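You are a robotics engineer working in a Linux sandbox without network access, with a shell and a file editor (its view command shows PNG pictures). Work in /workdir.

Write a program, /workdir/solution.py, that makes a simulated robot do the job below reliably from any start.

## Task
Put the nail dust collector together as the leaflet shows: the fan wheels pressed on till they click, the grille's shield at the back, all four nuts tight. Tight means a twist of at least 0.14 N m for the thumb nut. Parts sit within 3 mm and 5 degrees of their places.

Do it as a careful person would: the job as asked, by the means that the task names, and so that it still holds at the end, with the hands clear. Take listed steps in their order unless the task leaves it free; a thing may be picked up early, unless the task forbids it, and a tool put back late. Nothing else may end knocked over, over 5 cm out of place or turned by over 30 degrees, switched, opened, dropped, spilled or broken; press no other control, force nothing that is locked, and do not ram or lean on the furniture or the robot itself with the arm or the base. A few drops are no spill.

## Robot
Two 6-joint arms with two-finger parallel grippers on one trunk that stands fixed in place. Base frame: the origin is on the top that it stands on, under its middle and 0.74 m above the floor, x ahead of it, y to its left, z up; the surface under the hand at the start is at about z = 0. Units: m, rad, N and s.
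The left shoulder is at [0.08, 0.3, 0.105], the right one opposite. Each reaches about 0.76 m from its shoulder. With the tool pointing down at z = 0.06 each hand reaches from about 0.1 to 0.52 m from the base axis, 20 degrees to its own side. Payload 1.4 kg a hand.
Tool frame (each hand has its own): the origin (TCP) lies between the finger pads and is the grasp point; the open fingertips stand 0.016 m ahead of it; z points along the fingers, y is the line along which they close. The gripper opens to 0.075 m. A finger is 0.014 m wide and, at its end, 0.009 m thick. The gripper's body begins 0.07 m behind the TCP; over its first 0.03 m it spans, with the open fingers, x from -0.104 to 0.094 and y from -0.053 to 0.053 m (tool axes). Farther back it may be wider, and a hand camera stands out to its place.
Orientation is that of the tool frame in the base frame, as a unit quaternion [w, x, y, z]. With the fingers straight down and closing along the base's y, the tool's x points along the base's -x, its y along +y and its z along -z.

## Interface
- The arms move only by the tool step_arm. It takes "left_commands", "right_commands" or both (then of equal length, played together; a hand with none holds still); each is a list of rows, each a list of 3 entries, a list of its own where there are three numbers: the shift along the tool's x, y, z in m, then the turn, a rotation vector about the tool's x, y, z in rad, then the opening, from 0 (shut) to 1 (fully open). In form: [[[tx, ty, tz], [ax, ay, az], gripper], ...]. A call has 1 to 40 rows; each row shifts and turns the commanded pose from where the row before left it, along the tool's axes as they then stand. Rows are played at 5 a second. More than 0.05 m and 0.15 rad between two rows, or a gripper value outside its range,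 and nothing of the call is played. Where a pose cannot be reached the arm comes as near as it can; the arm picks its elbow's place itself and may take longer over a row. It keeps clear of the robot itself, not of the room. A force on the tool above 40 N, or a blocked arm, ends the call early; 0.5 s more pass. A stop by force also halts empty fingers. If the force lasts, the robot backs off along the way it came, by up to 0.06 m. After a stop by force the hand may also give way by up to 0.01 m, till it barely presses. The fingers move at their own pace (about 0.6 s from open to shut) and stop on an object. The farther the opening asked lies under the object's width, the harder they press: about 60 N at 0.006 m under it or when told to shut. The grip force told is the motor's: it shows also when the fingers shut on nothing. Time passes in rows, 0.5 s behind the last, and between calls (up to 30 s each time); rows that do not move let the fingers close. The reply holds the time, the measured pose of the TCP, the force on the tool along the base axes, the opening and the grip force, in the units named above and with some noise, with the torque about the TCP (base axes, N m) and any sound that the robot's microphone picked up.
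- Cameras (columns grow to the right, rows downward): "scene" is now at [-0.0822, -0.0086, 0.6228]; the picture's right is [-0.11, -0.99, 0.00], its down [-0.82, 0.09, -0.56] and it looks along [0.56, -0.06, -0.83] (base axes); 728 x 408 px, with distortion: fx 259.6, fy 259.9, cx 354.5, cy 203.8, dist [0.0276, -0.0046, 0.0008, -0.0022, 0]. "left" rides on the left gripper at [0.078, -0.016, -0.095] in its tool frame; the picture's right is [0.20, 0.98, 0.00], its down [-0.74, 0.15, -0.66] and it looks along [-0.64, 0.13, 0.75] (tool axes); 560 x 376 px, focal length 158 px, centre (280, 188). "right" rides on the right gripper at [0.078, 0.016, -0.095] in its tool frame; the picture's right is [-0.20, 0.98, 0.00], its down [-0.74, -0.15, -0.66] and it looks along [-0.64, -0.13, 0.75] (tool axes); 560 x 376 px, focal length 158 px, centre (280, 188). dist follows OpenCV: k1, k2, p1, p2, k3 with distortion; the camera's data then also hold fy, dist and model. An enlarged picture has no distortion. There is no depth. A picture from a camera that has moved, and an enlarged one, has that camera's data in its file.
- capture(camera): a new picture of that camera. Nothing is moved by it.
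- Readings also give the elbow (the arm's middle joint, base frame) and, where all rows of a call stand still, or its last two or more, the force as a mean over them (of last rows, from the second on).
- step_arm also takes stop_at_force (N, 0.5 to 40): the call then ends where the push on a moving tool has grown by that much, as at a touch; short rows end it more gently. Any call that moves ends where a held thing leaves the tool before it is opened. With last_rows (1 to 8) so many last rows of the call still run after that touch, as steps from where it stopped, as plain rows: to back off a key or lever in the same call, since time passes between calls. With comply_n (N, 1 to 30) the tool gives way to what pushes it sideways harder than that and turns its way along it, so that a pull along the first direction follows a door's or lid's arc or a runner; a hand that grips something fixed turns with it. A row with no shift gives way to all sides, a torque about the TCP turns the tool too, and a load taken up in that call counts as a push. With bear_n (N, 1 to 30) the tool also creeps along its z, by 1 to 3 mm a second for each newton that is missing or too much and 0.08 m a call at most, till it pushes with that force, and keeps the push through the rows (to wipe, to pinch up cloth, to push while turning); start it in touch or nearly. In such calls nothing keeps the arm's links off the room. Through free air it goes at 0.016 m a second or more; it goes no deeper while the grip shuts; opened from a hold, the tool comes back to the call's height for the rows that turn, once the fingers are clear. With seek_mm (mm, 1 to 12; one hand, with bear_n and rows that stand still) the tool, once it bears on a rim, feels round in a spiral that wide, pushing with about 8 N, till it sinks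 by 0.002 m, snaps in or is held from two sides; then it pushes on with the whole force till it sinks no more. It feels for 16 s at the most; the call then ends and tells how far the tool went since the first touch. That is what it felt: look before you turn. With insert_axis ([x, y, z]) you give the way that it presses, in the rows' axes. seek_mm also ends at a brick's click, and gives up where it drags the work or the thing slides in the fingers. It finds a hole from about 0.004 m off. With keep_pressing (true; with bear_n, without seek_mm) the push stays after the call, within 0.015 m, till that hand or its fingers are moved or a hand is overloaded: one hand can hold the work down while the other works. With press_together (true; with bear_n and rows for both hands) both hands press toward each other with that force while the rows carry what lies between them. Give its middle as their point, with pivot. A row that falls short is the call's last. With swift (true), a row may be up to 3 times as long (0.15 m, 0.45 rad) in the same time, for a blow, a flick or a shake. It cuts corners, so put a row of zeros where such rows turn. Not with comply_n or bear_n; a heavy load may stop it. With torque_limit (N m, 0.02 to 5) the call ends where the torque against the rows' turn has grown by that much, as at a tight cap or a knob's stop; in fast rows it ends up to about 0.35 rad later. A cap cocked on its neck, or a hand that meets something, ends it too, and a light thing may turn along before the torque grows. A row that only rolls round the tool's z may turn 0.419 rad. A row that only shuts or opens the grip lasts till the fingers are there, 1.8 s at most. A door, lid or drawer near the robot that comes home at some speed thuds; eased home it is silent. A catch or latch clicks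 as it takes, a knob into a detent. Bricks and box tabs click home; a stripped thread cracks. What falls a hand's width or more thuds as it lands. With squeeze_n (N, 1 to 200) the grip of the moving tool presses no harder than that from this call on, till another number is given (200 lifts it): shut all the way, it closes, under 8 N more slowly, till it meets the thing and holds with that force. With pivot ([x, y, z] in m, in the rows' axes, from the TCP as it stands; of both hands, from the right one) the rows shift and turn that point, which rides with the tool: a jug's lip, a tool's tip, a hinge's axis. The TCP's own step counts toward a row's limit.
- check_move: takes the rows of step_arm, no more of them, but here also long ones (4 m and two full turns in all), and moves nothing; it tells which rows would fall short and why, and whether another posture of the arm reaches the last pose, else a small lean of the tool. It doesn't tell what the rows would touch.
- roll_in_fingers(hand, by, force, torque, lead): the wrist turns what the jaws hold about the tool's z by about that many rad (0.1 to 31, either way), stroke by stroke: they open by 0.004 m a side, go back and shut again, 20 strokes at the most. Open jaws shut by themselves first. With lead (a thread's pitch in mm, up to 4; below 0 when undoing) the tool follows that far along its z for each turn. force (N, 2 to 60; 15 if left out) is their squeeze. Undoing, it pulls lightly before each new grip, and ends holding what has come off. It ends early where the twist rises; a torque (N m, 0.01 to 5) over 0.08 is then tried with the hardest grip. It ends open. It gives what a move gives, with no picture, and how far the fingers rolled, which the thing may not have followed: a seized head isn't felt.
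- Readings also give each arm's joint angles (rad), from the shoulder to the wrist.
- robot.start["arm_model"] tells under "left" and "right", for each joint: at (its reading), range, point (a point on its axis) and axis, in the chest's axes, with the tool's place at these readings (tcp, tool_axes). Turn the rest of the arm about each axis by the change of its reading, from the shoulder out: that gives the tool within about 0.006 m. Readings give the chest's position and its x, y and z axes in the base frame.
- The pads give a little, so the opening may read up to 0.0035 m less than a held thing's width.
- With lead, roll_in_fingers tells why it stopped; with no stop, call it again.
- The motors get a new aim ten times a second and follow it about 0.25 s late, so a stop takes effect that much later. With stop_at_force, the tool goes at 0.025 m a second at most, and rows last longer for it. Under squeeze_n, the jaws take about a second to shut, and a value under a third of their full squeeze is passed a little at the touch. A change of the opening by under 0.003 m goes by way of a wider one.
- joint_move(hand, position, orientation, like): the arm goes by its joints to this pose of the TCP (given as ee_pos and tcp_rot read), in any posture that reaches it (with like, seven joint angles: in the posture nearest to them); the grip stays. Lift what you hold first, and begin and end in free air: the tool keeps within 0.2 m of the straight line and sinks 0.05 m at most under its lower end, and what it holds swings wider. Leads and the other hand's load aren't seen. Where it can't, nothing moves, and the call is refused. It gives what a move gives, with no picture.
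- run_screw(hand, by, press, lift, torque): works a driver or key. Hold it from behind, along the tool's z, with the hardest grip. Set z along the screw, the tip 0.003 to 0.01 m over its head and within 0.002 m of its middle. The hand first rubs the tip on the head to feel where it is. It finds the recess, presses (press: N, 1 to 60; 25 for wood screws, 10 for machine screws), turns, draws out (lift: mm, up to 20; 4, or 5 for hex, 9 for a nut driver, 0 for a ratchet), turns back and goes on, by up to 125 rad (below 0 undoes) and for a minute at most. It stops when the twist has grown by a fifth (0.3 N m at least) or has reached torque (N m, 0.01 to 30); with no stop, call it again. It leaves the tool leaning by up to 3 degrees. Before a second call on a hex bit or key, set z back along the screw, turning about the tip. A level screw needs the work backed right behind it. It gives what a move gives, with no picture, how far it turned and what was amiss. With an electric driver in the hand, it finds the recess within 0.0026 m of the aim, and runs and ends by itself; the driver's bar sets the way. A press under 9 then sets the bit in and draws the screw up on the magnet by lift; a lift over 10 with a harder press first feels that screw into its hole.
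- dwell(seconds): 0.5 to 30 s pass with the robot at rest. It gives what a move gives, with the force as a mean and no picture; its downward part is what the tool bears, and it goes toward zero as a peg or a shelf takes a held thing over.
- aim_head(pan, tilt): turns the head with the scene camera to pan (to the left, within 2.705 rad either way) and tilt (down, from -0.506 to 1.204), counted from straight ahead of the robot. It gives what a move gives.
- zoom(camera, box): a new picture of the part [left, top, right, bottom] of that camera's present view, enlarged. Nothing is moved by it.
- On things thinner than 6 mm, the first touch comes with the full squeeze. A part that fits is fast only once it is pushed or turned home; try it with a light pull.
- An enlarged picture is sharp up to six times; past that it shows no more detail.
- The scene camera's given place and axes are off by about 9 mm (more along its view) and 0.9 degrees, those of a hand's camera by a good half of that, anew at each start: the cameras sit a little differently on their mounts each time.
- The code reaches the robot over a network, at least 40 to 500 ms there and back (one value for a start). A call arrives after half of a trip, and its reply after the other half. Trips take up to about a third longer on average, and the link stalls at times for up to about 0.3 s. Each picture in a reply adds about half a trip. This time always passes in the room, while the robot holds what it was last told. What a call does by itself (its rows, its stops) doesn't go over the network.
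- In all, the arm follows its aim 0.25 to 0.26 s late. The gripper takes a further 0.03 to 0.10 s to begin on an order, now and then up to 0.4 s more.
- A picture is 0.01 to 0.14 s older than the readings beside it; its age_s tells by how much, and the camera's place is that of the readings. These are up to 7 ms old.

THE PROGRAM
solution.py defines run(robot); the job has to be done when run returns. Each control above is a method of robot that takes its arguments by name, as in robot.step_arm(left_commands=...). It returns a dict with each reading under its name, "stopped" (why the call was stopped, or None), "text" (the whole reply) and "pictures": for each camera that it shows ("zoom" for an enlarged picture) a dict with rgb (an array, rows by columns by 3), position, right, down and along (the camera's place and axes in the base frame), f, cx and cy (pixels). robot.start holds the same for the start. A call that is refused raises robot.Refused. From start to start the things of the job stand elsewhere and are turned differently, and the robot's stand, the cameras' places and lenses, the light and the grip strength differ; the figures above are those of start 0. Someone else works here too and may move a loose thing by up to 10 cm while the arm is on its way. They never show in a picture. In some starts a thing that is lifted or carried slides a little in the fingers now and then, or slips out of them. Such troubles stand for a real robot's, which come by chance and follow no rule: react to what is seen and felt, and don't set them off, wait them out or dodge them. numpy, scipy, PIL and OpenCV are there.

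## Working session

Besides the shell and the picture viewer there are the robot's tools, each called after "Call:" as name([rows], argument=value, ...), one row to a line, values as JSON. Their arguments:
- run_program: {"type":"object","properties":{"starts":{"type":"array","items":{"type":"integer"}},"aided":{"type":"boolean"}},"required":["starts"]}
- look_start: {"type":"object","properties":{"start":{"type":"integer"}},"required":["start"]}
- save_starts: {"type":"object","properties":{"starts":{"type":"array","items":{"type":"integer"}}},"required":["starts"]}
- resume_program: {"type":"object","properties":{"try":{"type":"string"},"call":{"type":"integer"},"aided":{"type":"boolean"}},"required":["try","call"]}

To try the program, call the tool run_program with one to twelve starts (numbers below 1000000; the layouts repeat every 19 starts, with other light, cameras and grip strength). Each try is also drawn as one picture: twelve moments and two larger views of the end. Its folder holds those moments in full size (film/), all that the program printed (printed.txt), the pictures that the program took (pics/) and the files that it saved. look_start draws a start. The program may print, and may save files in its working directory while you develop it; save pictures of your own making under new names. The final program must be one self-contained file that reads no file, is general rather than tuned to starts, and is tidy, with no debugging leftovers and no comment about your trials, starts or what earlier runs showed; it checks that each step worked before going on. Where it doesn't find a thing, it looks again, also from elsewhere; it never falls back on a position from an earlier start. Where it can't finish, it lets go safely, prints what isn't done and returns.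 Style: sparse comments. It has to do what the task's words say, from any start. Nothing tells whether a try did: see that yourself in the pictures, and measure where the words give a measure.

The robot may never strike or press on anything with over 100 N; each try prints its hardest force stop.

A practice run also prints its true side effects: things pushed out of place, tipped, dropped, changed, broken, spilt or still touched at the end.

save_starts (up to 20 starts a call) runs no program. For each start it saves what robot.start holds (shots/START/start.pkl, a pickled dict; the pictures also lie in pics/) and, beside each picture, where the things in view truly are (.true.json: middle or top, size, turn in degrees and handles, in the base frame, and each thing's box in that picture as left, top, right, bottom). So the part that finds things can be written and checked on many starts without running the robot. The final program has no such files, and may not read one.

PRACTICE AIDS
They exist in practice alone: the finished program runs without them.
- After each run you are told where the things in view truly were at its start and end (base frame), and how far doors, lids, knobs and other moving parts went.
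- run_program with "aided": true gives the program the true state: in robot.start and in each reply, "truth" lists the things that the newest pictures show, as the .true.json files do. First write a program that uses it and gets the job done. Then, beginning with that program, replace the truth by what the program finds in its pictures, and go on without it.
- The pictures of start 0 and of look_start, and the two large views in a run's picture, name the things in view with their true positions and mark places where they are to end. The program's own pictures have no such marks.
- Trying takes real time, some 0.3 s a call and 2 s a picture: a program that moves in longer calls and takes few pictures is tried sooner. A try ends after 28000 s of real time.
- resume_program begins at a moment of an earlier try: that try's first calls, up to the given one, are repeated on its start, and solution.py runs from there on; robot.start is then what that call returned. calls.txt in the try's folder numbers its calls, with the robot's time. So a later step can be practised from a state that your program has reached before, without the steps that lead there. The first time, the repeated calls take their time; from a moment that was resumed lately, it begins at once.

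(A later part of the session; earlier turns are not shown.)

```bash
cd /workdir; cat src/s4_arm.py src/s5_world.py src/s6_calib.py
```

```text
# ---------------------------------------------------------------- the arm

OPEN = .075
CAMERA = pose([.07785, .01628, -.09543], rot(rotvec(np.array(
    [[-.20294, -.73871, -.64275], [.97919, -.1531, -.13321], [0, -.65641, .75441]]))))
RUN_UP = np.array([.015, -.04, -.035, .035, .03, .03])
STIFFNESS = np.array([80, 80, 80, 10, 10, 10])
FRICTION = np.array([4, 10, 6, 7, 7, 8]) * 1e-3


class Trouble(Exception):
    pass


class Slipped(Trouble):
    pass


def lead(q, force):
    """How far the aim must lead the joints for the tool to exert a force."""
    T, points, axes = chain(q)
    return np.cross(axes, T[:3, 3] - points) @ force / STIFFNESS


class Arm:
    """Joint angles are true ones (reading plus calibrated error), apart from aim, which the motors are given."""

    def __init__(self, robot):
        self.robot = robot
        self.offset, self.mount = np.zeros(6), CAMERA
        self.lag = FRICTION * np.sign(RUN_UP)
        self.opening, self.heard = OPEN, ''
        self.read(robot.start)
        self.aim = self.reading.copy()

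    def read(self, reply):
        self.reply = reply
        self.gap = reply['right_finger_gap']
        self.heard += ' '.join(re.findall(r'heard: (.*)', reply['text']))
        q = np.delete(reply['right_joint angles'], 2)
        T, points, axes = chain(q)
        # The position is given more finely than the angles.
        J = np.cross(axes, T[:3, 3] - points).T
        self.reading = q + J.T @ np.linalg.solve(J @ J.T + .06 * np.eye(3), reply['right_ee_pos'] + STAND - T[:3, 3])
        return reply

    def error(self, q):
        return self.offset + sag(q)

    @property
    def q(self):
        return self.reading + self.error(self.reading)

    @property
    def tool(self):
        return fk(self.q)

    @property
    def target(self):
        return self.aim + self.error(self.aim)

    def rows(self, aims, opening):
        poses = [fk(q) for q in [self.aim, *aims]]
        steps = [untwist(inv(a) @ b) for a, b in zip(poses, poses[1:])]
        return [[s[:3].tolist(), s[3:].tolist(), float(np.clip(opening / OPEN, 0, 1))] for s in steps]

    def refusals(self, path, opening):
        """Asks the controller which postures of a path it would not reach."""
        rows = self.rows([q - self.error(q) for q in path], opening)
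        short = re.search(r'fall short: row ([\d, ]+)', self.robot.check_move(right_commands=rows)['text'])
        return [int(n) - 1 for n in re.findall(r'\d+', short[1])] if short else []

    def allows_path(self, path):
        return not self.refusals(path[::-(len(path) // 39 + 1)][::-1], self.opening)

    def allows(self, q, opening):
        path = [*np.linspace(self.target, above(q, .12), 8)[1:], above(q, .04), q + RUN_UP, q - self.lag]
        return max(self.refusals(path, opening), default=0) < len(path) - 3

    def play(self, aims, **options):
        """One row for each aim, or more where it is far; returns why the motion was stopped, if it was."""
        fine, most = [self.aim], np.array([.04, .138]) * (3 if 'swift' in options else 1)
        for aim in aims:
            step = np.linalg.norm(untwist(inv(fk(fine[-1])) @ fk(aim)).reshape(2, 3), axis=1)
            fine += list(np.linspace(fine[-1], aim, int((step / most).max()) + 2)[1:])
        for first in range(1, len(fine), 40):
            batch = fine[first:first + 40]
            self.read(self.robot.step_arm(right_commands=self.rows(batch, self.opening), **options))
            self.aim = batch[-1]
            if self.reply['stopped']:
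                self.aim = self.reading.copy()
                return self.reply['stopped']

    def fell_short(self):
        """Where the controller cuts a move short, its commanded pose no longer matches the aim."""
        miss = np.linalg.norm(untwist(inv(fk(self.aim)) @ fk(self.reading)).reshape(2, 3), axis=1)
        short = np.abs(self.reading - self.aim).max() > .04 and np.any(miss > [.012, .04])
        if short:
            note('fell short', (self.reading - self.aim) / DEG)
            self.resync()
        return short

    def resync(self):
        """Sets the commanded pose to the measured one."""
        self.aim, self.lag = self.reading.copy(), FRICTION * np.sign(RUN_UP)
        T = fk(self.aim)
        turn = rotvec(T[:3, :3])
        angle = np.linalg.norm(turn)
        try:
            self.read(self.robot.joint_move(
                hand='right', position=(T[:3, 3] - STAND).tolist(), like=np.insert(self.aim, 2, 0).tolist(),
                orientation=np.r_[np.cos(angle / 2), unit(turn) * np.sin(angle / 2)].tolist()))
        except self.robot.Refused:
            self.shift(-.02 * UP, stop_at_force=1)

    def follow(self, path, pace=.03, **options):
        """Goes through the postures with about pace metres a row."""
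        knots = np.array([self.aim] + [q - self.error(q) for q in path])
        fine = np.vstack([knots[:1]] + [np.linspace(a, b, int(np.abs(b - a).max() / .1) + 2)[1:]
                                        for a, b in zip(knots, knots[1:])])
        poses = [fk(q) for q in fine]
        steps = np.array([untwist(inv(a) @ b) for a, b in zip(poses, poses[1:])])
        cost = np.max([np.linalg.norm(steps[:, :3], axis=1) / pace,
                       np.linalg.norm(steps[:, 3:], axis=1) / min(.135, 8 * pace),
                       np.abs(np.diff(fine, axis=0)).max(1) / .2], 0)
        time = np.r_[0, np.cumsum(cost + 1e-6)]
        at = np.linspace(0, time[-1], int(time[-1]) + 2)[1:]
        return self.play(np.array([np.interp(at, time, column) for column in fine.T]).T, **options)

    def shift(self, step, pace=.01, **options):
        """Moves the aim along a straight line, or as nearly so as the joints allow."""
        count = int(np.linalg.norm(step) / .008) + 1
        path = [self.target]
        for _ in range(count):
            path.append(shifted(path[-1], np.asarray(step) / count))
        return self.follow(path[1:], pace, **options)

    def grip(self, opening, squeeze=200):
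        self.opening = opening
        return self.play([self.aim], squeeze_n=squeeze)

    def settle(self, goal, points=((0, 0, 0),), tolerance=.7 * MM, tries=8):
        """Friction stops each joint short of its aim, so it always runs up from the same side and is corrected."""
        want = move(fk(goal), points)
        for attempt in range(tries):
            aim = goal - self.error(goal) - self.lag
            if np.abs(aim + RUN_UP - self.aim).max() > .07:
                self.follow([goal + RUN_UP], .015)
            self.play([aim + RUN_UP * k for k in (.5, 1, 1, 2 / 3, 1 / 3, 0)])
            self.lag = np.clip(self.lag + (self.q - goal) * (.6 if attempt else .9), -.025, .025)
            miss = np.abs((move(self.tool, points) - want) * [1, 1, .5]).max()
            if miss < tolerance * (1 + attempt / 8):
                break
            if attempt == 2 and miss > .004:
                note('resync', round(miss / MM, 1))
                self.resync()
        return miss

    def look(self, points=None, margin=.015):
        """A hand camera picture, enlarged to take in the given points."""
        camera = self.tool @ self.mount
        box = None
        if points is not None:
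            whole = View(self.robot.start['pictures']['right'])
            X = move(inv(camera), points)
            u = whole.project(X)
            rim = (margin * whole.f / np.maximum(X[:, 2:], .03))
            low, high = np.maximum((u - rim).min(0), 0), np.minimum((u + rim).max(0), whole.size)
            half = whole.size / 2 * np.clip(((high - low) / whole.size).max(), 1 / 4.5, 1)
            middle = np.clip((low + high) / 2, half, whole.size - half)
            if half[0] < .42 * whole.size[0]:
                box = np.r_[middle - half, middle + half].tolist()
        if box:
            view = View(self.robot.zoom(camera='right', box=box)['pictures']['zoom'])
        else:
            view = View(self.robot.capture(camera='right')['pictures']['right'])
        view.T = camera
        for side in (-1, 1):
            finger = [(x, side * (self.gap / MM / 2 + y), z)
                      for z, xs, ys in ((18, (-9, 9), (0, 5)), (-20, (-45, 14), (0, 10)), (-66, (-70, 17), (0, 27)))
                      for x in xs for y in ys]
            view.cover(move(inv(self.mount), np.array(finger) * MM))
        return view


# ---------------------------------------------------------------- the things on the table

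class Thing:
    def __init__(self, kind, T):
        self.kind, self.shape, self.T = kind, SHAPES[kind], T
        self.seat, self.fast, self.turned, self.stud = None, False, 0., None

    def corners(self, T=None):
        x, y = self.shape.half
        box = [(a, b, c) for a in (-x, x) for b in (-y, y) for c in (0, self.shape.top)]
        return move(self.T if T is None else T, box)


class Relief:
    """Heights over the table, spread sideways by a margin."""
    CELL, LOW, SIZE = .002, np.array([-.3, -1.]), np.array([640, 760])

    def __init__(self, things, fixed=None, margin=0.):
        self.map = np.zeros(self.SIZE, np.float32) if fixed is None else fixed.copy()
        for thing in things:
            corners = thing.corners()
            (i, j), (k, m) = self.cell(corners.min(0)), self.cell(corners.max(0)) + 2
            xy = self.LOW + self.CELL * np.stack(np.mgrid[i:k, j:m], -1)
            h = thing.shape.height(move(inv(levelled(thing.T)), np.dstack([xy, 0 * xy[..., 0]]))[..., :2])
            patch = self.map[i:k, j:m]
            patch[:] = np.maximum(patch, np.where(h > 0, h + thing.T[2, 3], 0)[:patch.shape[0], :patch.shape[1]])
        size = 2 * int(round(margin / self.CELL)) + 1
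        self.map = cv2.dilate(self.map, cv2.getStructuringElement(cv2.MORPH_ELLIPSE, (size, size)))

    @classmethod
    def cell(cls, P):
        return np.clip(np.rint((P[..., :2] - cls.LOW) / cls.CELL).astype(int), 0, cls.SIZE - 1)

    def at(self, P):
        i = self.cell(P)
        return self.map[i[..., 0], i[..., 1]]

    def clearance(self, P):
        return (P[..., 2] - self.at(P)).min(-1)


def robot_relief(arm):
    """The arm's own foot, the idle hand and the camera's pole, the last also where the controller takes it to be."""
    q = np.array([1.4, -.1, 2.1, 1.1, 1.57, 0])
    error = (move(fk(q + arm.error(q)), -.085 * UP) - move(fk(q), -.085 * UP) + STAND)[:2]
    foot, heights = FOOT + STAND[:2], np.zeros(Relief.SIZE, np.float32)
    discs = [(foot + [0, y], .04, .012) for y in (-.065, -.03, .03, .065)]
    discs += [((0, 0), .04, .1), (error, .048, .115), (foot, .045, .12), ((0, 0), .025, .7), (error, .03, .7)]
    for xy, radius, height in discs:
        cv2.circle(heights, Relief.cell(np.array(xy))[::-1].tolist(), int(radius / Relief.CELL), height, -1)
    heights[:Relief.cell(np.array([.52, 0]))[0], Relief.cell(np.array([0, .23]))[1]:] = .7
    return heights


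def arm_points(q, hand):
    """Points on the hand and the links, and the shoulder's place and axis."""
    T, joints, axes = chain(q)
    links = np.vstack([np.linspace(joints[1], joints[2], 7)[3:], np.linspace(joints[2], joints[3], 6), joints[4:]])
    behind = np.cross(UP, axes[1])
    around = [axes[1] * a + behind * b - .035 * UP for a, b in ((-.04, 0), (0, -.04), (.04, 0), (0, .04))]
    return np.vstack([move(T, hand), *[links + step for step in around]]), joints[1], axes[1]


def fold(q, hand):
    """How near the hand comes to the upper arm."""
    T, joints, _ = chain(q)
    P, upper_arm = move(T, hand) - joints[1], joints[2] - joints[1]
    return np.linalg.norm(P - np.outer(np.clip(P @ upper_arm / (upper_arm @ upper_arm), 0, 1), upper_arm), axis=1).min()


def plan_travel(start, goal, hand, things, fixed, allows, room=.018):
    """A way between two postures: the shoulder rises over the parts, and it bends round what is tall."""
    low, tight, wide = Relief(things, None, .012), Relief([], fixed, .002), Relief([], fixed, .026)
    lifts, random = np.arange(0, 1.1, .025), np.random.default_rng(0)
    # Farther back than this the elbow would near the wall behind the robot.
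    farthest = min(-.7, start[1], goal[1])

    def risk(P):
        return 9 * (low.clearance(P) < room) + 9 * (tight.clearance(P) < 0) + .3 * (wide.clearance(P) < room)

    def straight(a, b):
        length = max(np.linalg.norm(fk(a)[:3, 3] - fk(b)[:3, 3]) / .015, np.abs(b - a).max() / .08)
        return np.linspace(a, b, int(length) + 2)

    def least_lift(q):
        P, pivot, axis = arm_points(q, hand)
        turns = np.array([rot(-axis * lift).T for lift in lifts])
        return lifts[np.argmin(lifts + risk((P - pivot) @ turns + pivot))]

    def lifted(line):
        # The shoulder's angle follows the hull of its limits, so the arm rises once and comes down once.
        limit = line[:, 1] - [least_lift(q) for q in line]
        limit = np.minimum(limit, np.minimum(np.r_[limit[1:], limit[-1]], np.r_[limit[0], limit[:-1]]) + .01)
        hull = [0]
        while hull[-1] < len(line) - 1:
            i = hull[-1]
            hull.append(i + 1 + int(np.argmin((limit[i + 1:] - limit[i]) / np.arange(1, len(line) - i))))
        line[:, 1] = np.maximum(np.interp(np.arange(len(line)), hull, limit[hull]), farthest)
        return line

    best = np.inf, np.inf, None
    for attempt in range(40):
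        via = start + (goal - start) * random.uniform(-.1, 1.1, 6) + random.normal(size=6) * .007 * attempt
        via = np.clip(via, Q_LOW + .05, Q_HIGH - .05)
        line = lifted(np.vstack([straight(start, via), straight(via, goal)[1:]]) if attempt else straight(start, goal))
        danger = sum(risk(arm_points(q, hand)[0]) + 100 * max(.04 - fold(q, hand), 0) for q in line)
        if danger + .05 * len(line) < best[0] and danger < 40:
            danger += 12 * (not allows(line))
            best = min(best, (danger + .05 * len(line), danger, line), key=lambda o: o[0])
        if best[1] < .06 * attempt + .01:
            break
    return best[2] if best[1] < 40 else None


# ---------------------------------------------------------------- calibration on the case

DOWN = np.diag([-1., 1, -1])
GOOD = .45


def locate(view, shape, T, spread, span, others=(), enough=.6, rounds=2):
    """Searches span pixels round T (camera frame); returns the best pose, its quality and its information."""
    spread, random = np.asarray(spread, float), np.random.default_rng(0)
    best = T, 0., np.zeros((6, 6))
    for count in (0, 8, 24, 24, 24)[:rounds + 1]:
        guesses = [(T, best[0])[i % 2] @ twist(random.normal(size=6) * spread * 1.2) for i in range(count)] or [T]
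        starts = sorted((s for guess in guesses for s in view.search(shape, guess, span, others)), key=lambda s: -s[0])
        for _, start in starts[:2 + count // 8]:
            result = view.fit(shape, start, spread, (8, 5, 3, 2.5), others)
            if best[1] < result[1] < enough:
                result = max(result, view.fit(shape, result[0], spread, (10, 6, 4, 2.5), others), key=lambda r: r[1])
            best = max(best, result, key=lambda r: r[1])
            if best[1] > enough:
                break
        if best[1] > enough:
            break
    if shape.slatted and spread[0] > MM:
        # One slat looks like the next, so every place along them is tried.
        starts = [best[0] @ flat(x, 0) for x in (inv(best[0]) @ T)[0, 3] + np.arange(-.028, .029, .004)]
        best = max([view.fit(shape, start, spread, (10, 6, 3, 2.5), others) for start in starts] + [best], key=lambda r: r[1])
    return best


class Calibration:
    """Joint offsets (6), camera mount (6) and height of the stand (1), from views of the case on the table.

    The readings are taken to give the true place of the fingertips in the first posture.
    """
    SPREAD = np.r_[np.array([.5, .7, 1.3, 3.2, 1.8, 3]) * DEG, np.array([4, 4, 6]) * MM, [.5 * DEG] * 3, 3 * MM]

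    def __init__(self, arm):
        self.arm, self.home = arm, arm.reading
        self.x = np.zeros(13)
        self.stands, self.sights = [], []
        self.apply()

    def apply(self):
        arm = self.arm
        arm.offset, arm.mount = self.x[:6].copy(), CAMERA @ twist(self.x[6:12])
        STAND[:] = (fk(self.home) - fk(self.home + arm.error(self.home)))[:3, 3] + (self.x[12] - 2 * MM) * UP

    def new_stand(self, T):
        self.stands.append(T)
        self.solve()

    def slopes(self, q, stand):
        tool, points, axes = chain(q)
        T = self.stands[stand]
        seen = inv(tool @ self.arm.mount) @ T
        joints = -adjoint(inv(T)) @ np.c_[np.cross(points, axes), axes].T
        home, points, axes = chain(self.home + self.arm.offset)
        J = np.zeros((6, 13 + 3 * len(self.stands)))
        J[:, :6], J[:, 6:12], J[2, 12] = joints, -adjoint(inv(seen)), -1
        J[:3, :6] += (np.cross(axes, home[:3, 3] - points) @ T[:3, :3]).T
        J[[0, 1, 5], 13 + 3 * stand + np.arange(3)] = 1
        return seen, J, joints @ joints.T * (.06 * DEG) ** 2 + np.diag(np.repeat([.4 * MM, .15 * DEG], 3) ** 2)

    def solve(self):
        prior = np.r_[self.SPREAD, [.012, .012, .04] * len(self.stands)] ** -2
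        for _ in range(4):
            H, b = np.diag(prior), prior * np.r_[self.x, np.zeros(3 * len(self.stands))]
            for reading, stand, T, covariance in self.sights:
                seen, J, noise = self.slopes(reading + self.arm.error(reading), stand)
                miss, weight = untwist(inv(T) @ seen), np.linalg.inv(noise + covariance)
                weight /= 1 + miss @ weight @ miss / 40 * (len(self.sights) > 2)
                H, b = H + J.T @ weight @ J, b + J.T @ weight @ miss
            step = -np.linalg.solve(H, b)
            self.x += step[:13]
            self.stands = [T @ flat(*d) for T, d in zip(self.stands, step[13:].reshape(-1, 3))]
            self.apply()
        self.covariance = np.linalg.inv(H)

    def expect(self, q):
        seen, J, noise = self.slopes(q, len(self.stands) - 1)
        return seen, np.sqrt(np.diag(J @ self.covariance @ J.T + noise))

    def gain(self, q):
        _, J, noise = self.slopes(q, len(self.stands) - 1)
        return np.linalg.slogdet(np.eye(6) + np.linalg.solve(noise, J @ self.covariance @ J.T))[1]

    def add(self, view, others):
        """Returns whether the case was found in the view."""
        seen, spread = self.expect(self.arm.q)
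        span = np.clip(3 * spread[:2].max() * view.f / seen[2, 3], 5, 55)
        spread = spread * 1.2 + np.repeat([MM, .3 * DEG], 3)
        T, quality, information = locate(view, SHAPES['case'], seen, spread, span, others, rounds=4)
        note('sight', round(quality, 2), untwist(inv(seen) @ T) / MMDEG, pic=(view, SHAPES['case'], T))
        if quality > GOOD:
            self.sights.append((self.arm.reading, len(self.stands) - 1, T, np.linalg.inv(information + np.eye(6))))
            self.solve()
        return quality > GOOD
```

```bash
cd /workdir; cat src/s7_spot.py src/s8_plan.py
```

```text
# ---------------------------------------------------------------- spotting parts by colour and silhouette

SKINS = dict(SHAPES, filter=Shape(*[(x, 0, 3, 84, 8.8) for x in (-38, 38)], *[(0, y, 79, 3, 8.8) for y in (-40.5, 40.5)],
                                  (0, 0, 6.2, 40.3, 20.3)),
             rest=Shape((0, 0, 194, 47, 11), (0, 0, 186, 42, 31)))
TABLE_MIDDLE, TABLE_RADIUS = np.array([.41, -.31]), .54
ONE_WAY = 'case', 'closed', 'grille'
WOOD = np.array([.15, .21])
MERIT = dict(case=.24, closed=.2, grille=.33, rest=.2, guard=.34, filter=.14, wheel=.2, motor=.14, nut=.14)


def ramp(x, low, high):
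    return np.clip((x - low) / (high - low), 0, 1)


def disc(radius):
    return cv2.getStructuringElement(cv2.MORPH_ELLIPSE, (2 * int(radius) + 1,) * 2)


def evidence(kind, warm, yellow, dark):
    """How much each pixel looks like the part, from log(R/G), log(G/B) and its darkness against the table."""
    gold = ramp(yellow - warm, .2, .4) * ramp(warm, 0, .1)
    black = ramp(dark, .2, .65) * ramp(-yellow, -.3, -.15) * ramp(warm, -.35, -.2)
    grey = ramp(-yellow - warm, -.3, -.16) * ramp(warm, -.25, -.15) * ramp(yellow, -.2, -.1)
    return {
        'case': lambda: grey,
        'closed': lambda: np.maximum(grey, evidence('grille', warm, yellow, dark)),
        'motor': lambda: np.maximum(gold, black),
        'gold': lambda: gold,
        'wheel': lambda: ramp(-warm - yellow, .1, .5) * ramp(-yellow, .05, .25),
        'guard': lambda: np.maximum(ramp(dark, .15, .6) * ramp(-yellow, -.35, -.15) * ramp(warm, -.2, -.1), grey * ramp(dark, 0, .2)),
        'filter': lambda: ramp(-warm, .08, .28) * ramp(yellow, -.2, 0),
        'grille': lambda: ramp(warm - .35 * yellow, .14, .25) * ramp(yellow, -.05, .07),
        'nut': lambda: black,
        'rest': lambda: np.maximum(ramp(warm - yellow, .15, .35) * ramp(-yellow, -.12, -.02), .6 * black),
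    }[kind]().astype(np.float32)


def is_wood(warm, yellow, dark):
    return (cv2.blur(yellow - warm, (3, 3)) < .12) & (warm + yellow > .15) & (dark < .6)


def hulls(shape, T):
    circle = np.linspace(0, 2 * np.pi, 20, endpoint=False)
    for p in shape.prisms:
        ring = (np.c_[np.cos(circle), np.sin(circle)] * p[2] if len(p) == 4
                else np.array([[1, 1], [1, -1], [-1, -1], [-1, 1]]) * p[2:4]) / 2 + p[:2]
        yield move(T, np.vstack([np.c_[ring, np.full(len(ring), z)] for z in (0, p[-1])]))


def top_view(view, centre, half, cell, level):
    """The picture laid out on a level plane: places, which of them are seen, and their tints against the wood."""
    xy = np.asarray(centre) + cell * np.stack(np.mgrid[-half:half + 1, -half:half + 1], -1)
    X = move(inv(view.T), np.dstack([xy, np.full(xy.shape[:2], level)]))
    u = view.project(X)
    known = view.shows(u, 0) & (X[..., 2] > .02)
    warm, yellow, light = np.moveaxis(view.sample(view.tints, u), 2, 0)
    wood = known & (np.abs(yellow - warm - .05) < .1) & (np.abs(warm - WOOD[0]) < .13)
    if wood.sum() < 100:
        return xy, known, warm, yellow, np.percentile(view.tints[..., 2], 70) - light
    size = 2 * int(.06 / cell) + 1
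    share = cv2.blur(wood.astype(np.float32), (size, size))
    local = (cv2.blur(light * wood, (size, size)) + .03 * np.median(light[wood])) / (share + .03)
    return xy, known, warm + WOOD[0] - np.median(warm[wood]), yellow + WOOD[1] - np.median(yellow[wood]), local - light


def spot(view, kind, centre, radius, count, yaws=None):
    """Likely places of an upright part within radius of centre, as (score, pose), the best first."""
    shape, eye = SKINS[kind], view.T[:3, 3]
    cell = np.clip(shape.half.max() / 30, .0015, .005)
    level = shape.prisms[0][-1] * .6
    pad = int((np.hypot(*shape.half) + shape.top + .012) / cell)
    xy, known, *tints = top_view(view, centre, int(radius / cell) + pad, cell, level)
    E = evidence(kind, *tints)
    if kind in ('guard', 'grille', 'wheel', 'closed'):
        E = cv2.morphologyEx(E * known, cv2.MORPH_CLOSE, disc({'wheel': 3, 'guard': 2}.get(kind, 1)))
    E = (E * known).astype(np.float32)
    if yaws is None:
        yaws = [0] if shape.round else np.arange(0, 360 if kind in ONE_WAY else 180, 5) * DEG
    scores = []
    for yaw in yaws:
        inside = np.zeros((2 * pad + 1,) * 2, np.uint8)
        for P in hulls(shape, flat(*centre, yaw)):
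            cast = eye[:2] + (P[:, :2] - eye[:2]) * (eye[2] - level) / np.maximum(eye[2] - P[:, 2:], .01)
            corners = ((cast - centre) / cell + pad)[:, ::-1] * 16
            cv2.fillConvexPoly(inside, cv2.convexHull(corners.astype(np.int32)), 1, shift=4)
        around = cv2.dilate(inside, disc(4)) - inside
        template = inside / inside.sum() - around / max(around.sum(), 1) * (2 if kind in ('nut', 'motor') else 1)
        scores.append(cv2.matchTemplate(E, template.astype(np.float32), cv2.TM_CCORR))
    best, turn = np.max(scores, 0), np.argmax(scores, 0)
    xy = xy[pad:-pad, pad:-pad]
    best[np.linalg.norm(xy - centre, axis=2) > radius] = 0
    wood, seen = (cv2.blur(m.astype(np.float32), (2 * pad + 1,) * 2) for m in (known & is_wood(*tints), known))
    best *= ramp(wood / (seen + 1e-3), .05, .25)[pad:-pad, pad:-pad]
    if kind in ('motor', 'nut'):
        gold = cv2.blur(evidence('gold', *tints) * known, (19, 19))[pad:-pad, pad:-pad]
        best *= ramp(gold, .01, .08) if kind == 'motor' else ramp(-gold, -.15, -.05)
    found = []
    while len(found) < count and best.max() > .15:
        i = np.unravel_index(best.argmax(), best.shape)
        found.append((float(best[i]), flat(*xy[i], yaws[turn[i]])))
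        best[np.linalg.norm(xy - xy[i], axis=2) < 1.6 * shape.half.min()] = 0
    return found


def mosaic(tiles, f=1080):
    size = (np.array([1.3, 1.08]) * f).astype(int)
    rgb = np.zeros((size[1], size[0], 3), np.uint8)
    for tile in tiles:
        k = f / tile['f']
        shift = size / 2 - .5 - k * (np.array([tile['cx'], tile['cy']]) - .5)
        cv2.warpAffine(tile['rgb'], np.c_[k * np.eye(2), shift], size.tolist(), rgb, borderMode=cv2.BORDER_TRANSPARENT)
    return View(dict(tiles[0], rgb=rgb, f=f, cx=size[0] / 2, cy=size[1] / 2))


def cover_robot(view, q):
    joints, ball = chain(q)[1], unit(np.random.default_rng(0).normal(size=(60, 3)))
    links = (([*FOOT, 0], joints[1], .04), (joints[1], joints[2], .045), (joints[2], joints[3], .055),
             ([0, 0, 0], [-.06, 0, .3], .058))
    plate = [(FOOT[0] + x, FOOT[1] + y, 0) for x in (-.042, .042) for y in (-.105, .105)]
    for points in [np.vstack([a + ball * radius, b + ball * radius]) for a, b, radius in links] + [plate]:
        X = move(inv(view.T), points)
        if np.sum(X[:, 2] > .02) > 2:
            view.cover(X[X[:, 2] > .02])


def turned_guesses(view, kind, T):
    """A tall part's silhouette may merge with its neighbours, so other turns follow the likeliest one."""
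    for turn in (0, 90, 30, -30, 60, -60):
        for flip in (0, 180) if kind in ONE_WAY else (0,):
            yaws = yaw_of(T) + (turn + flip + np.arange(-14, 15, 2)) * DEG
            found = spot(view, kind, T[:2, 3], .08, 1, yaws)
            yield found[0][1] if found else T


def find(view, kind, centre, radius, count=1, slack=1., lenience=0.):
    """Up to count parts on the table near a place, by colour and then by their edges, as (merit, pose)."""
    shape, camera, found = SHAPES[kind], inv(view.T), []
    spread = np.r_[.008, .008, np.array([.002, .004, .004]) * slack, .001 if shape.round else .06]
    candidates = spot(view, kind, centre, radius, count + 3)
    for score, T in candidates:
        if score < .65 * candidates[:count][-1][0]:
            break
        span = np.clip(shape.half.max() / 4, .008, .03) * view.f / (camera @ T)[2, 3]
        fits = []
        for guess in turned_guesses(view, kind, T) if shape.top > .025 and not shape.round else [T]:
            fits.append(locate(view, shape, camera @ guess, spread, span, rounds=1 - shape.round))
            T, quality, _ = max(fits, key=lambda fit: fit[1])
            if quality > .55 and (kind not in ONE_WAY or len(fits) % 2 == 0) or score < candidates[0][0] and len(fits) > 1:
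                break
        if .25 < quality < .6 and not shape.round:
            again = locate(view, shape, camera @ levelled(view.T @ T), spread, span)
            T, quality = again[:2] if again[1] > quality else (T, quality)
        found.append((score * quality, view.T @ T))
    best = []
    for merit, T in sorted(found, key=lambda f: -f[0]):
        if merit > MERIT[kind] * (1 - lenience) and all(apart(T, other) > 1.6 * shape.half.min() for _, other in best):
            best.append((merit, T))
    return best[:count]


def find_stud(view, base):
    """Where a stud stands on the grille, from its grey tip against the copper, and how clearly it shows."""
    grid = np.arange(-4, 4, .15) * MM
    shifts = np.stack(np.meshgrid(grid, grid, 0), -1).reshape(-1, 3)
    T, radius = inv(view.T) @ base, 2.3 * MM
    tip = move(T, shifts + .0098 * UP)
    u = view.project(tip)
    ahead = unit(view.project(tip + T[:3, 2] * MM) - u).mean(0)
    angles = np.r_[np.linspace(-1, 1, 13), [-1, 1] * 4] * np.pi / 2
    normal = np.outer(np.cos(angles), ahead) + np.outer(np.sin(angles), ahead[::-1] * [-1, 1])
    outline = normal - np.outer(np.r_[np.zeros(13), np.repeat([.3, .6, .9, 1.2], 2)], ahead)
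    size = radius * view.f / tip[:, 2].mean()
    outer, inner = (view.sample(view.tints, u[:, None] + (outline + k * normal) * size)[..., 0] for k in (.2, -.2))
    contrast = np.clip(outer - inner, -.1, .3).mean(1)
    return base @ pose(shifts[contrast.argmax()]), contrast.max()


def find_leaflet(views, facing):
    """The leaning board whose pale outline matches best, among those that face a point."""
    corners = np.array([(-208, -91, 2), (208, -91, 2), (208, 55, 265), (-208, 55, 265), (-208, -91, 2)]) * MM
    P = np.vstack([np.linspace(a, b, 14)[1:-1] for a, b in zip(corners, corners[1:])])
    sides = unit(np.diff(corners, axis=0))
    along, inward = np.repeat(sides, 12, 0), np.repeat(np.roll(sides, -1, 0), 12, 0)

    def match(view, pale, T, shifts):
        u, ahead, inner, outer = (view.project(move(inv(view.T) @ T, P + step) + shifts @ view.T[:3, :3])
                                  for step in (0, along * MM, inward * .01, inward * -.01))
        inner, outer = view.sample(pale, inner), view.sample(pale, outer)
        edge = view.strength(u, unit(ahead - u)[..., ::-1] * [-1, 1])
        return np.where(view.shows(u), inner * (edge + 1 - outer), .4).mean(1)

    pales = []
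    for view in views:
        tint = view.tints[..., :2].sum(2)
        wood = view.project(move(inv(view.T), np.random.default_rng(0).uniform([.05, -.3, 0], [.35, 0, 0], (200, 3))))
        pales.append(ramp(np.median(view.sample(tint, wood[None])) - tint, .08, .2).astype(np.float32))
    centre = polar(.33, -1.05)
    best = 0, flat(*centre, np.arctan2(*(centre - facing)[::-1]) - np.pi / 2)
    for radius, step, turn, fine in ((.16, .008, 45, 3), (.016, .002, 4, .5)):
        T, grid = best[1], np.arange(-radius, radius, step)
        shifts = np.stack(np.meshgrid(grid, grid, 0), -1).reshape(-1, 1, 3)
        for yaw in np.arange(-turn, turn, fine) * DEG:
            score = sum(match(view, pale, T @ flat(0, 0, yaw), shifts) for view, pale in zip(views, pales))
            if score.max() > best[0]:
                best = score.max(), pose(shifts[score.argmax(), 0]) @ T @ flat(0, 0, yaw)
    return best[1]


def find_table(view, things):
    """The outline of the wooden top, kept a little inside its edges; the robot stands on it too."""
    xy, known, *tints = top_view(view, TABLE_MIDDLE, 130, .005, 0.)
    wood = cv2.morphologyEx((known & is_wood(*tints)).astype(np.uint8), cv2.MORPH_OPEN, disc(4))
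    count, labels, sizes, _ = cv2.connectedComponentsWithStats(cv2.erode(wood, disc(2)))
    points = [xy[labels == 1 + sizes[1:, cv2.CC_STAT_AREA].argmax()]] if count > 1 else []
    points += [footprint(t.shape, t.T, -.005) for t in things] + [[FOOT, FOOT * [1, -1], (-.05, -.15)]]
    return cv2.convexHull(np.vstack(points).astype(np.float32))[:, 0]


# ---------------------------------------------------------------- grasps and places

TIP = .016
# Width between the pads, the point that they take (y, z), the top of what they take, and the ways they may close.
HOLDS = {
    'case': (10.4, (-18.6, 52), 65, (0, 180)),
    'motor': (32, (0, 17), 20, range(0, 360, 15)),
    'wheel': (23.3, (0, 13), 16, range(0, 360, 15)),
    'guard': (5.2, (0, 12), 22, (90, 270)),
    'filter': (6.2, (0, 15.5), 21, (90, 270)),
    'grille': (3.2, (48.8, 12), 28, (0, 180)),
    'nut': (21.5, (0, 9), 16, range(0, 360, 15)),
    'rest': (46, (0, 25), 36, (0, 180)),
}
# Places in the case, how far above its place a part first meets the case, and from how far it may slide home.
SEATS = {
    'motor': ([(x, y, 5.4) for x, y in WELLS], 11, 2.5),
    'wheel': ([(x, y, 23) for x, y in WELLS], 10, 2),
    'guard': ([(0, 29.5, 40)], 24.8, 0),
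    'filter': ([(-43.6, 29.5, 43), (43.6, 29.5, 43)], 21.8, 0),
    'grille': ([(0, 29.5, 64.8)], 14.2, 0),
    'nut': ([(x, y, 67.8) for x, y in STUDS], 11.2, 5),
    'rest': ([(0, -57, 42.8)], 8, 0),
}
# The hand's tilt that keeps the fingers' broad backs off the wells.
TILTS = {'motor': -18, 'wheel': -8}
# Where the fingertips may press to drag a part.
PRESS = {
    'motor': [(0, 0, 27.5)],
    'wheel': [(0, 0, 16)],
    'guard': [(x, 0, 2.8) for x in (-68, -35, 35, 68)],
    'filter': [(x, y, 8.8) for x in (-15, 15) for y in (-12, 0, 12)],
    'grille': [(x, 0, 3) for x in (-70, 0, 70)],
    'nut': [(0, 0, 16.4)],
    'rest': [(x, 0, 35) for x in (-60, -30, 0, 30, 60)],
}


def width_of(kind):
    return HOLDS[kind][0] * MM


def turns_of(kind, step=15):
    """The turns about its upright axis that leave a part looking the same."""
    if SHAPES[kind].round:
        return [flat(0, 0, a * DEG) for a in range(0, 360, step)]
    return [np.eye(4)] if kind in ONE_WAY else [np.eye(4), flat(0, 0, np.pi)]


def hold(kind, yaw, tilt, side=0.):
    """The tool's pose in the part's frame."""
    y, z = np.array(HOLDS[kind][1]) * MM
    # Long parts are taken off their middle, so that the camera sees their near end.
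    aside = {'grille': .024, 'rest': .016}.get(kind, 0)
    return flat(0, y, yaw, z) @ pose([-aside, 0, 0], DOWN @ rot([0, tilt, 0]) @ rot([side, 0, 0])) @ pose((.005 - TIP) * UP)


def strain(q):
    """Grows as the joints near their limits."""
    room = np.minimum(q - Q_LOW, Q_HIGH - q) / [.3, .3, .5, .15, .3, .3]
    return (np.maximum(1 - room, 0) ** 2).sum() * 2 + .15 * abs(q[5])


class Room:
    """Judges tool poses against the things that stand around."""

    def __init__(self, things, fixed, gap, margins=(.004, .008, .012)):
        self.tight, *self.wider = (Relief(things, fixed, margin) for margin in margins)
        self.hand = hand_points(gap)
        self.sightline = np.linspace([0, 0, TIP], CAMERA[:3, 3], 12)

    def cost(self, T):
        q = ik(T)
        if q is None:
            return np.inf
        P, folded = arm_points(q, self.hand)[0], fold(q, self.hand)
        P[:, 2] -= .08 * np.clip(np.linalg.norm(P - T[:3, 3], axis=1) - .04, 0, .12)
        if folded < .03 or self.tight.clearance(P) < 0:
            return np.inf
        crowded = np.mean([relief.clearance(P) < 0 for relief in self.wider]) + 70 * max(.06 - folded, 0)
        return strain(q) + 1.5 * crowded + 2 * (self.tight.clearance(move(T, self.sightline)) < 0)


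def near_robot(T):
    return np.hypot(*T[:2, 3]) < .19 or reach_of(T) < .18


def ranked_holds(kind, T, room, tilts=range(-40, 41, 8), sides=(0,)):
    """Feasible holds as (cost, tool pose in the part's frame), the cheapest first."""
    options = []
    for penalty, tilt in sorted((abs(tilt - TILTS.get(kind, 0)) / 8 + 2 * (abs(tilt + 4) > 15), tilt) for tilt in tilts):
        if options and min(o[0] for o in options) < penalty - 2 and not near_robot(T):
            break
        for yaw, side in product(HOLDS[kind][3], sides):
            G = hold(kind, yaw * DEG, tilt * DEG, side * DEG)
            cost = room.cost(T @ G) + penalty + abs(side) / 8
            options += [(cost, G)] * int(cost < np.inf)
    return sorted(options, key=lambda o: o[0])


def best_turn(kind, place, G, room, step=15):
    """The cost and pose of the easiest way to set a part, held by G, at a place."""
    tool = raised(place, SEATS[kind][2] * MM)
    return min([(room.cost(tool @ turn @ G), place @ turn) for turn in turns_of(kind, step)], key=lambda o: o[0])


def dip(q, depth):
    """The turn of the shoulder alone that lowers the tool by depth; the other joints then stay stuck where they are."""
    return SHOULDER * depth / max(reach_of(fk(q)) - .02, .1)


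def lookouts(target, relief, distance, seed=0):
    """Postures from which the hand camera sees a point, as (cost, posture)."""
    random, hand, found = np.random.default_rng(seed), hand_points(OPEN), []
    facing = rot([0, 0, np.arctan2(*(target[:2] - FOOT)[::-1])])
    for side, lean, roll, u, v, far in random.uniform([-.7, -1.35, -1.9, -1, -.8, .85], [.7, .2, 1.9, 1, -.3, 1.25], (2500, 6)):
        R = facing @ rot([side, lean, 0]) @ DOWN @ rot([0, 0, roll])
        ray = CAMERA[:3, :3] @ unit([u, v, 1])
        slant = np.arccos(-R[2] @ ray)
        q = ik(pose(target - R @ (ray * far * distance + CAMERA[:3, 3]), R)) if slant < 1.05 else None
        if q is None or relief.clearance(arm_points(q, hand)[0]) < .035:
            continue
        hidden = relief.clearance(target - np.outer(np.linspace(.25, 1, 10), R @ ray * distance)) < 0
        found.append((2 * slant ** 2 + u * u + 8 * (v + .5) ** 2 + 3 * hidden + strain(q) / 3, q))
        if len(found) == 70:
            break
    return found


def footprint(shape, T, margin=0.):
    if shape.round:
        a = np.linspace(0, 2 * np.pi, 12, endpoint=False)
        ring = np.c_[np.cos(a), np.sin(a)] * (shape.half + margin)
    else:
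        ring = np.array([[1, 1], [1, -1], [-1, -1], [-1, 1]]) * (shape.half + margin)
    return move(T, np.c_[ring, np.zeros(len(ring))])[:, :2].astype(np.float32)


def overlap(a, b):
    return cv2.intersectConvexConvex(a / MM, b / MM)[0]


def inside(hull, points):
    return all(cv2.pointPolygonTest(hull, (float(x), float(y)), False) >= 0 for x, y in points)


def case_places(case, others, fixed, table):
    """Places for the case with every stud in easy reach, and the parts in the way of each; the best first."""
    options = []
    prints = [footprint(t.shape, t.T) for t in others]
    blocked = Relief([], fixed, .03)
    for reach in (.27, .29, .31, .33, .35):
        for bearing in np.arange(0, 56, 5) * DEG:
            for flip in (0, np.pi):
                for skewed in (0, -12, 12, -24, 24):
                    T = flat(*polar(reach, bearing), bearing + np.pi / 2 + flip + skewed * DEG)
                    far = max(reach_of(T @ pose([x * MM, y * MM, 0])) for x, y in STUDS)
                    if far > .37 or not inside(table, footprint(case.shape, T)) or blocked.at(move(T, case.shape.sole)).any():
                        continue
                    area = footprint(case.shape, T, .022)
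                    clash = [t for t, p in zip(others, prints) if overlap(area, p) > 0]
                    cost = (sum({'nut': 1, 'motor': 1, 'wheel': 1.3}.get(t.kind, 20) for t in clash) + abs(skewed) / 30 + abs(reach - .33) * 15
                            + abs(wrap(yaw_of(T) - yaw_of(case.T))) + (flip > 0))
                    options.append((cost, T, clash))
    return sorted(options, key=lambda o: o[0])


def free_places(thing, others, fixed, table, keep_off=()):
    """Clear places on the table for a part as (cost, pose), the best first."""
    taken = (Relief(others, fixed).map > 0).astype(np.uint8)
    outside = np.ones_like(taken)
    cv2.fillConvexPoly(outside, Relief.cell(table)[:, ::-1].astype(np.int32), 0)
    for area in keep_off:
        cv2.fillConvexPoly(taken, Relief.cell(area)[:, ::-1].astype(np.int32), 1)
    space = cv2.distanceTransform(1 - taken, cv2.DIST_L2, 3) * Relief.CELL
    space = np.minimum(space, cv2.distanceTransform(1 - outside, cv2.DIST_L2, 3) * Relief.CELL + .01) * (1 - outside)
    options = []
    for yaw in [0] if thing.shape.round else np.arange(0, 360, 20) * DEG:
        sole = thing.shape.sole[:, :2] @ rot([0, 0, yaw])[:2, :2].T
        for reach in np.arange(.17, .52, .02):
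            for bearing in np.arange(-25, 115, 1.1 / reach) * DEG:
                xy = polar(reach, bearing)
                room = space[tuple(Relief.cell(sole + xy).T)].min()
                if room > .012 and np.hypot(*xy) > .13:
                    options.append((.05 / min(room, .04) + 4 * np.linalg.norm(xy - thing.T[:2, 3])
                                    + 25 * max(abs(reach - .32) - .06, 0) + 2 * (np.hypot(*xy) < .19), xy, yaw))
    return [(cost, flat(*xy, yaw)) for cost, xy, yaw in sorted(options, key=lambda o: o[0])[:400]]


def plan_drag(thing, others, fixed, table):
    """The shift that best brings a far part to where it can be gripped."""
    relief = Relief(others, fixed, .008)
    room = Room(others, fixed, width_of(thing.kind) + .025, (.008, .016))
    sole = move(thing.T, thing.shape.sole)
    options = []
    for turn in np.arange(-80, 81, 10) * DEG:
        way = -rot([0, 0, bearing_of(thing.T) + turn])[0] * [1, -1, 0]
        bumps = 0
        for length in np.arange(.02, .33, .02):
            T = pose(way * length) @ thing.T
            heights = relief.at(sole + way * length)
            if heights.max() > .045 or not inside(table, [T[:2, 3]]):
                break
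            bumps += np.mean(heights > 0)
            holds = ranked_holds(thing.kind, T, room, range(-32, 33, 8)) if reach_of(T) < .62 else []
            cost = holds[0][0] if holds else 8 + 40 * max(reach_of(T) - .45, 0)
            options.append((cost + 10 * length + 60 * bumps + 3 * (bumps > 0), way * length))
            if cost < 1:
                break
    return min(options, key=lambda o: o[0]) if options else (np.inf, None)


def plan_press(thing, step, room):
    """The pose from which the shut fingertips best press on a part to drag it."""
    options = []
    for point, side, tilt, roll in product(np.array(PRESS[thing.kind]) * MM, np.array([0, 20, -20, -40, -60]) * DEG,
                                           np.arange(0, 70, 5) * DEG, (1.5, -1.5, 0)):
        touch = move(thing.T, point)
        R = rot([0, 0, bearing_of(thing.T) + side]) @ rot([0, -tilt, 0]) @ DOWN @ rot([0, 0, roll])
        T = pose(touch + (.001 + .009 * np.sin(tilt)) * UP - R[:, 2] * TIP, R)
        q = ik(T)
        if q is not None:
            # Swung far to the right, the shoulder comes close to the leaflet.
            options.append((2 * tilt + abs(side) + (roll == 0) + 20 * np.linalg.norm(touch[:2] - FOOT)
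                            + 60 * np.hypot(*point[:2]) + 15 * max(-.42 - q[0], 0), T))
    best = np.inf, None
    for cost, T in sorted(options, key=lambda o: o[0]):
        if cost < best[0]:
            best = min(best, (cost + sum(room.cost(pose(step * k) @ T) for k in (0, .5, 1)), T), key=lambda o: o[0])
    return best[1]
```

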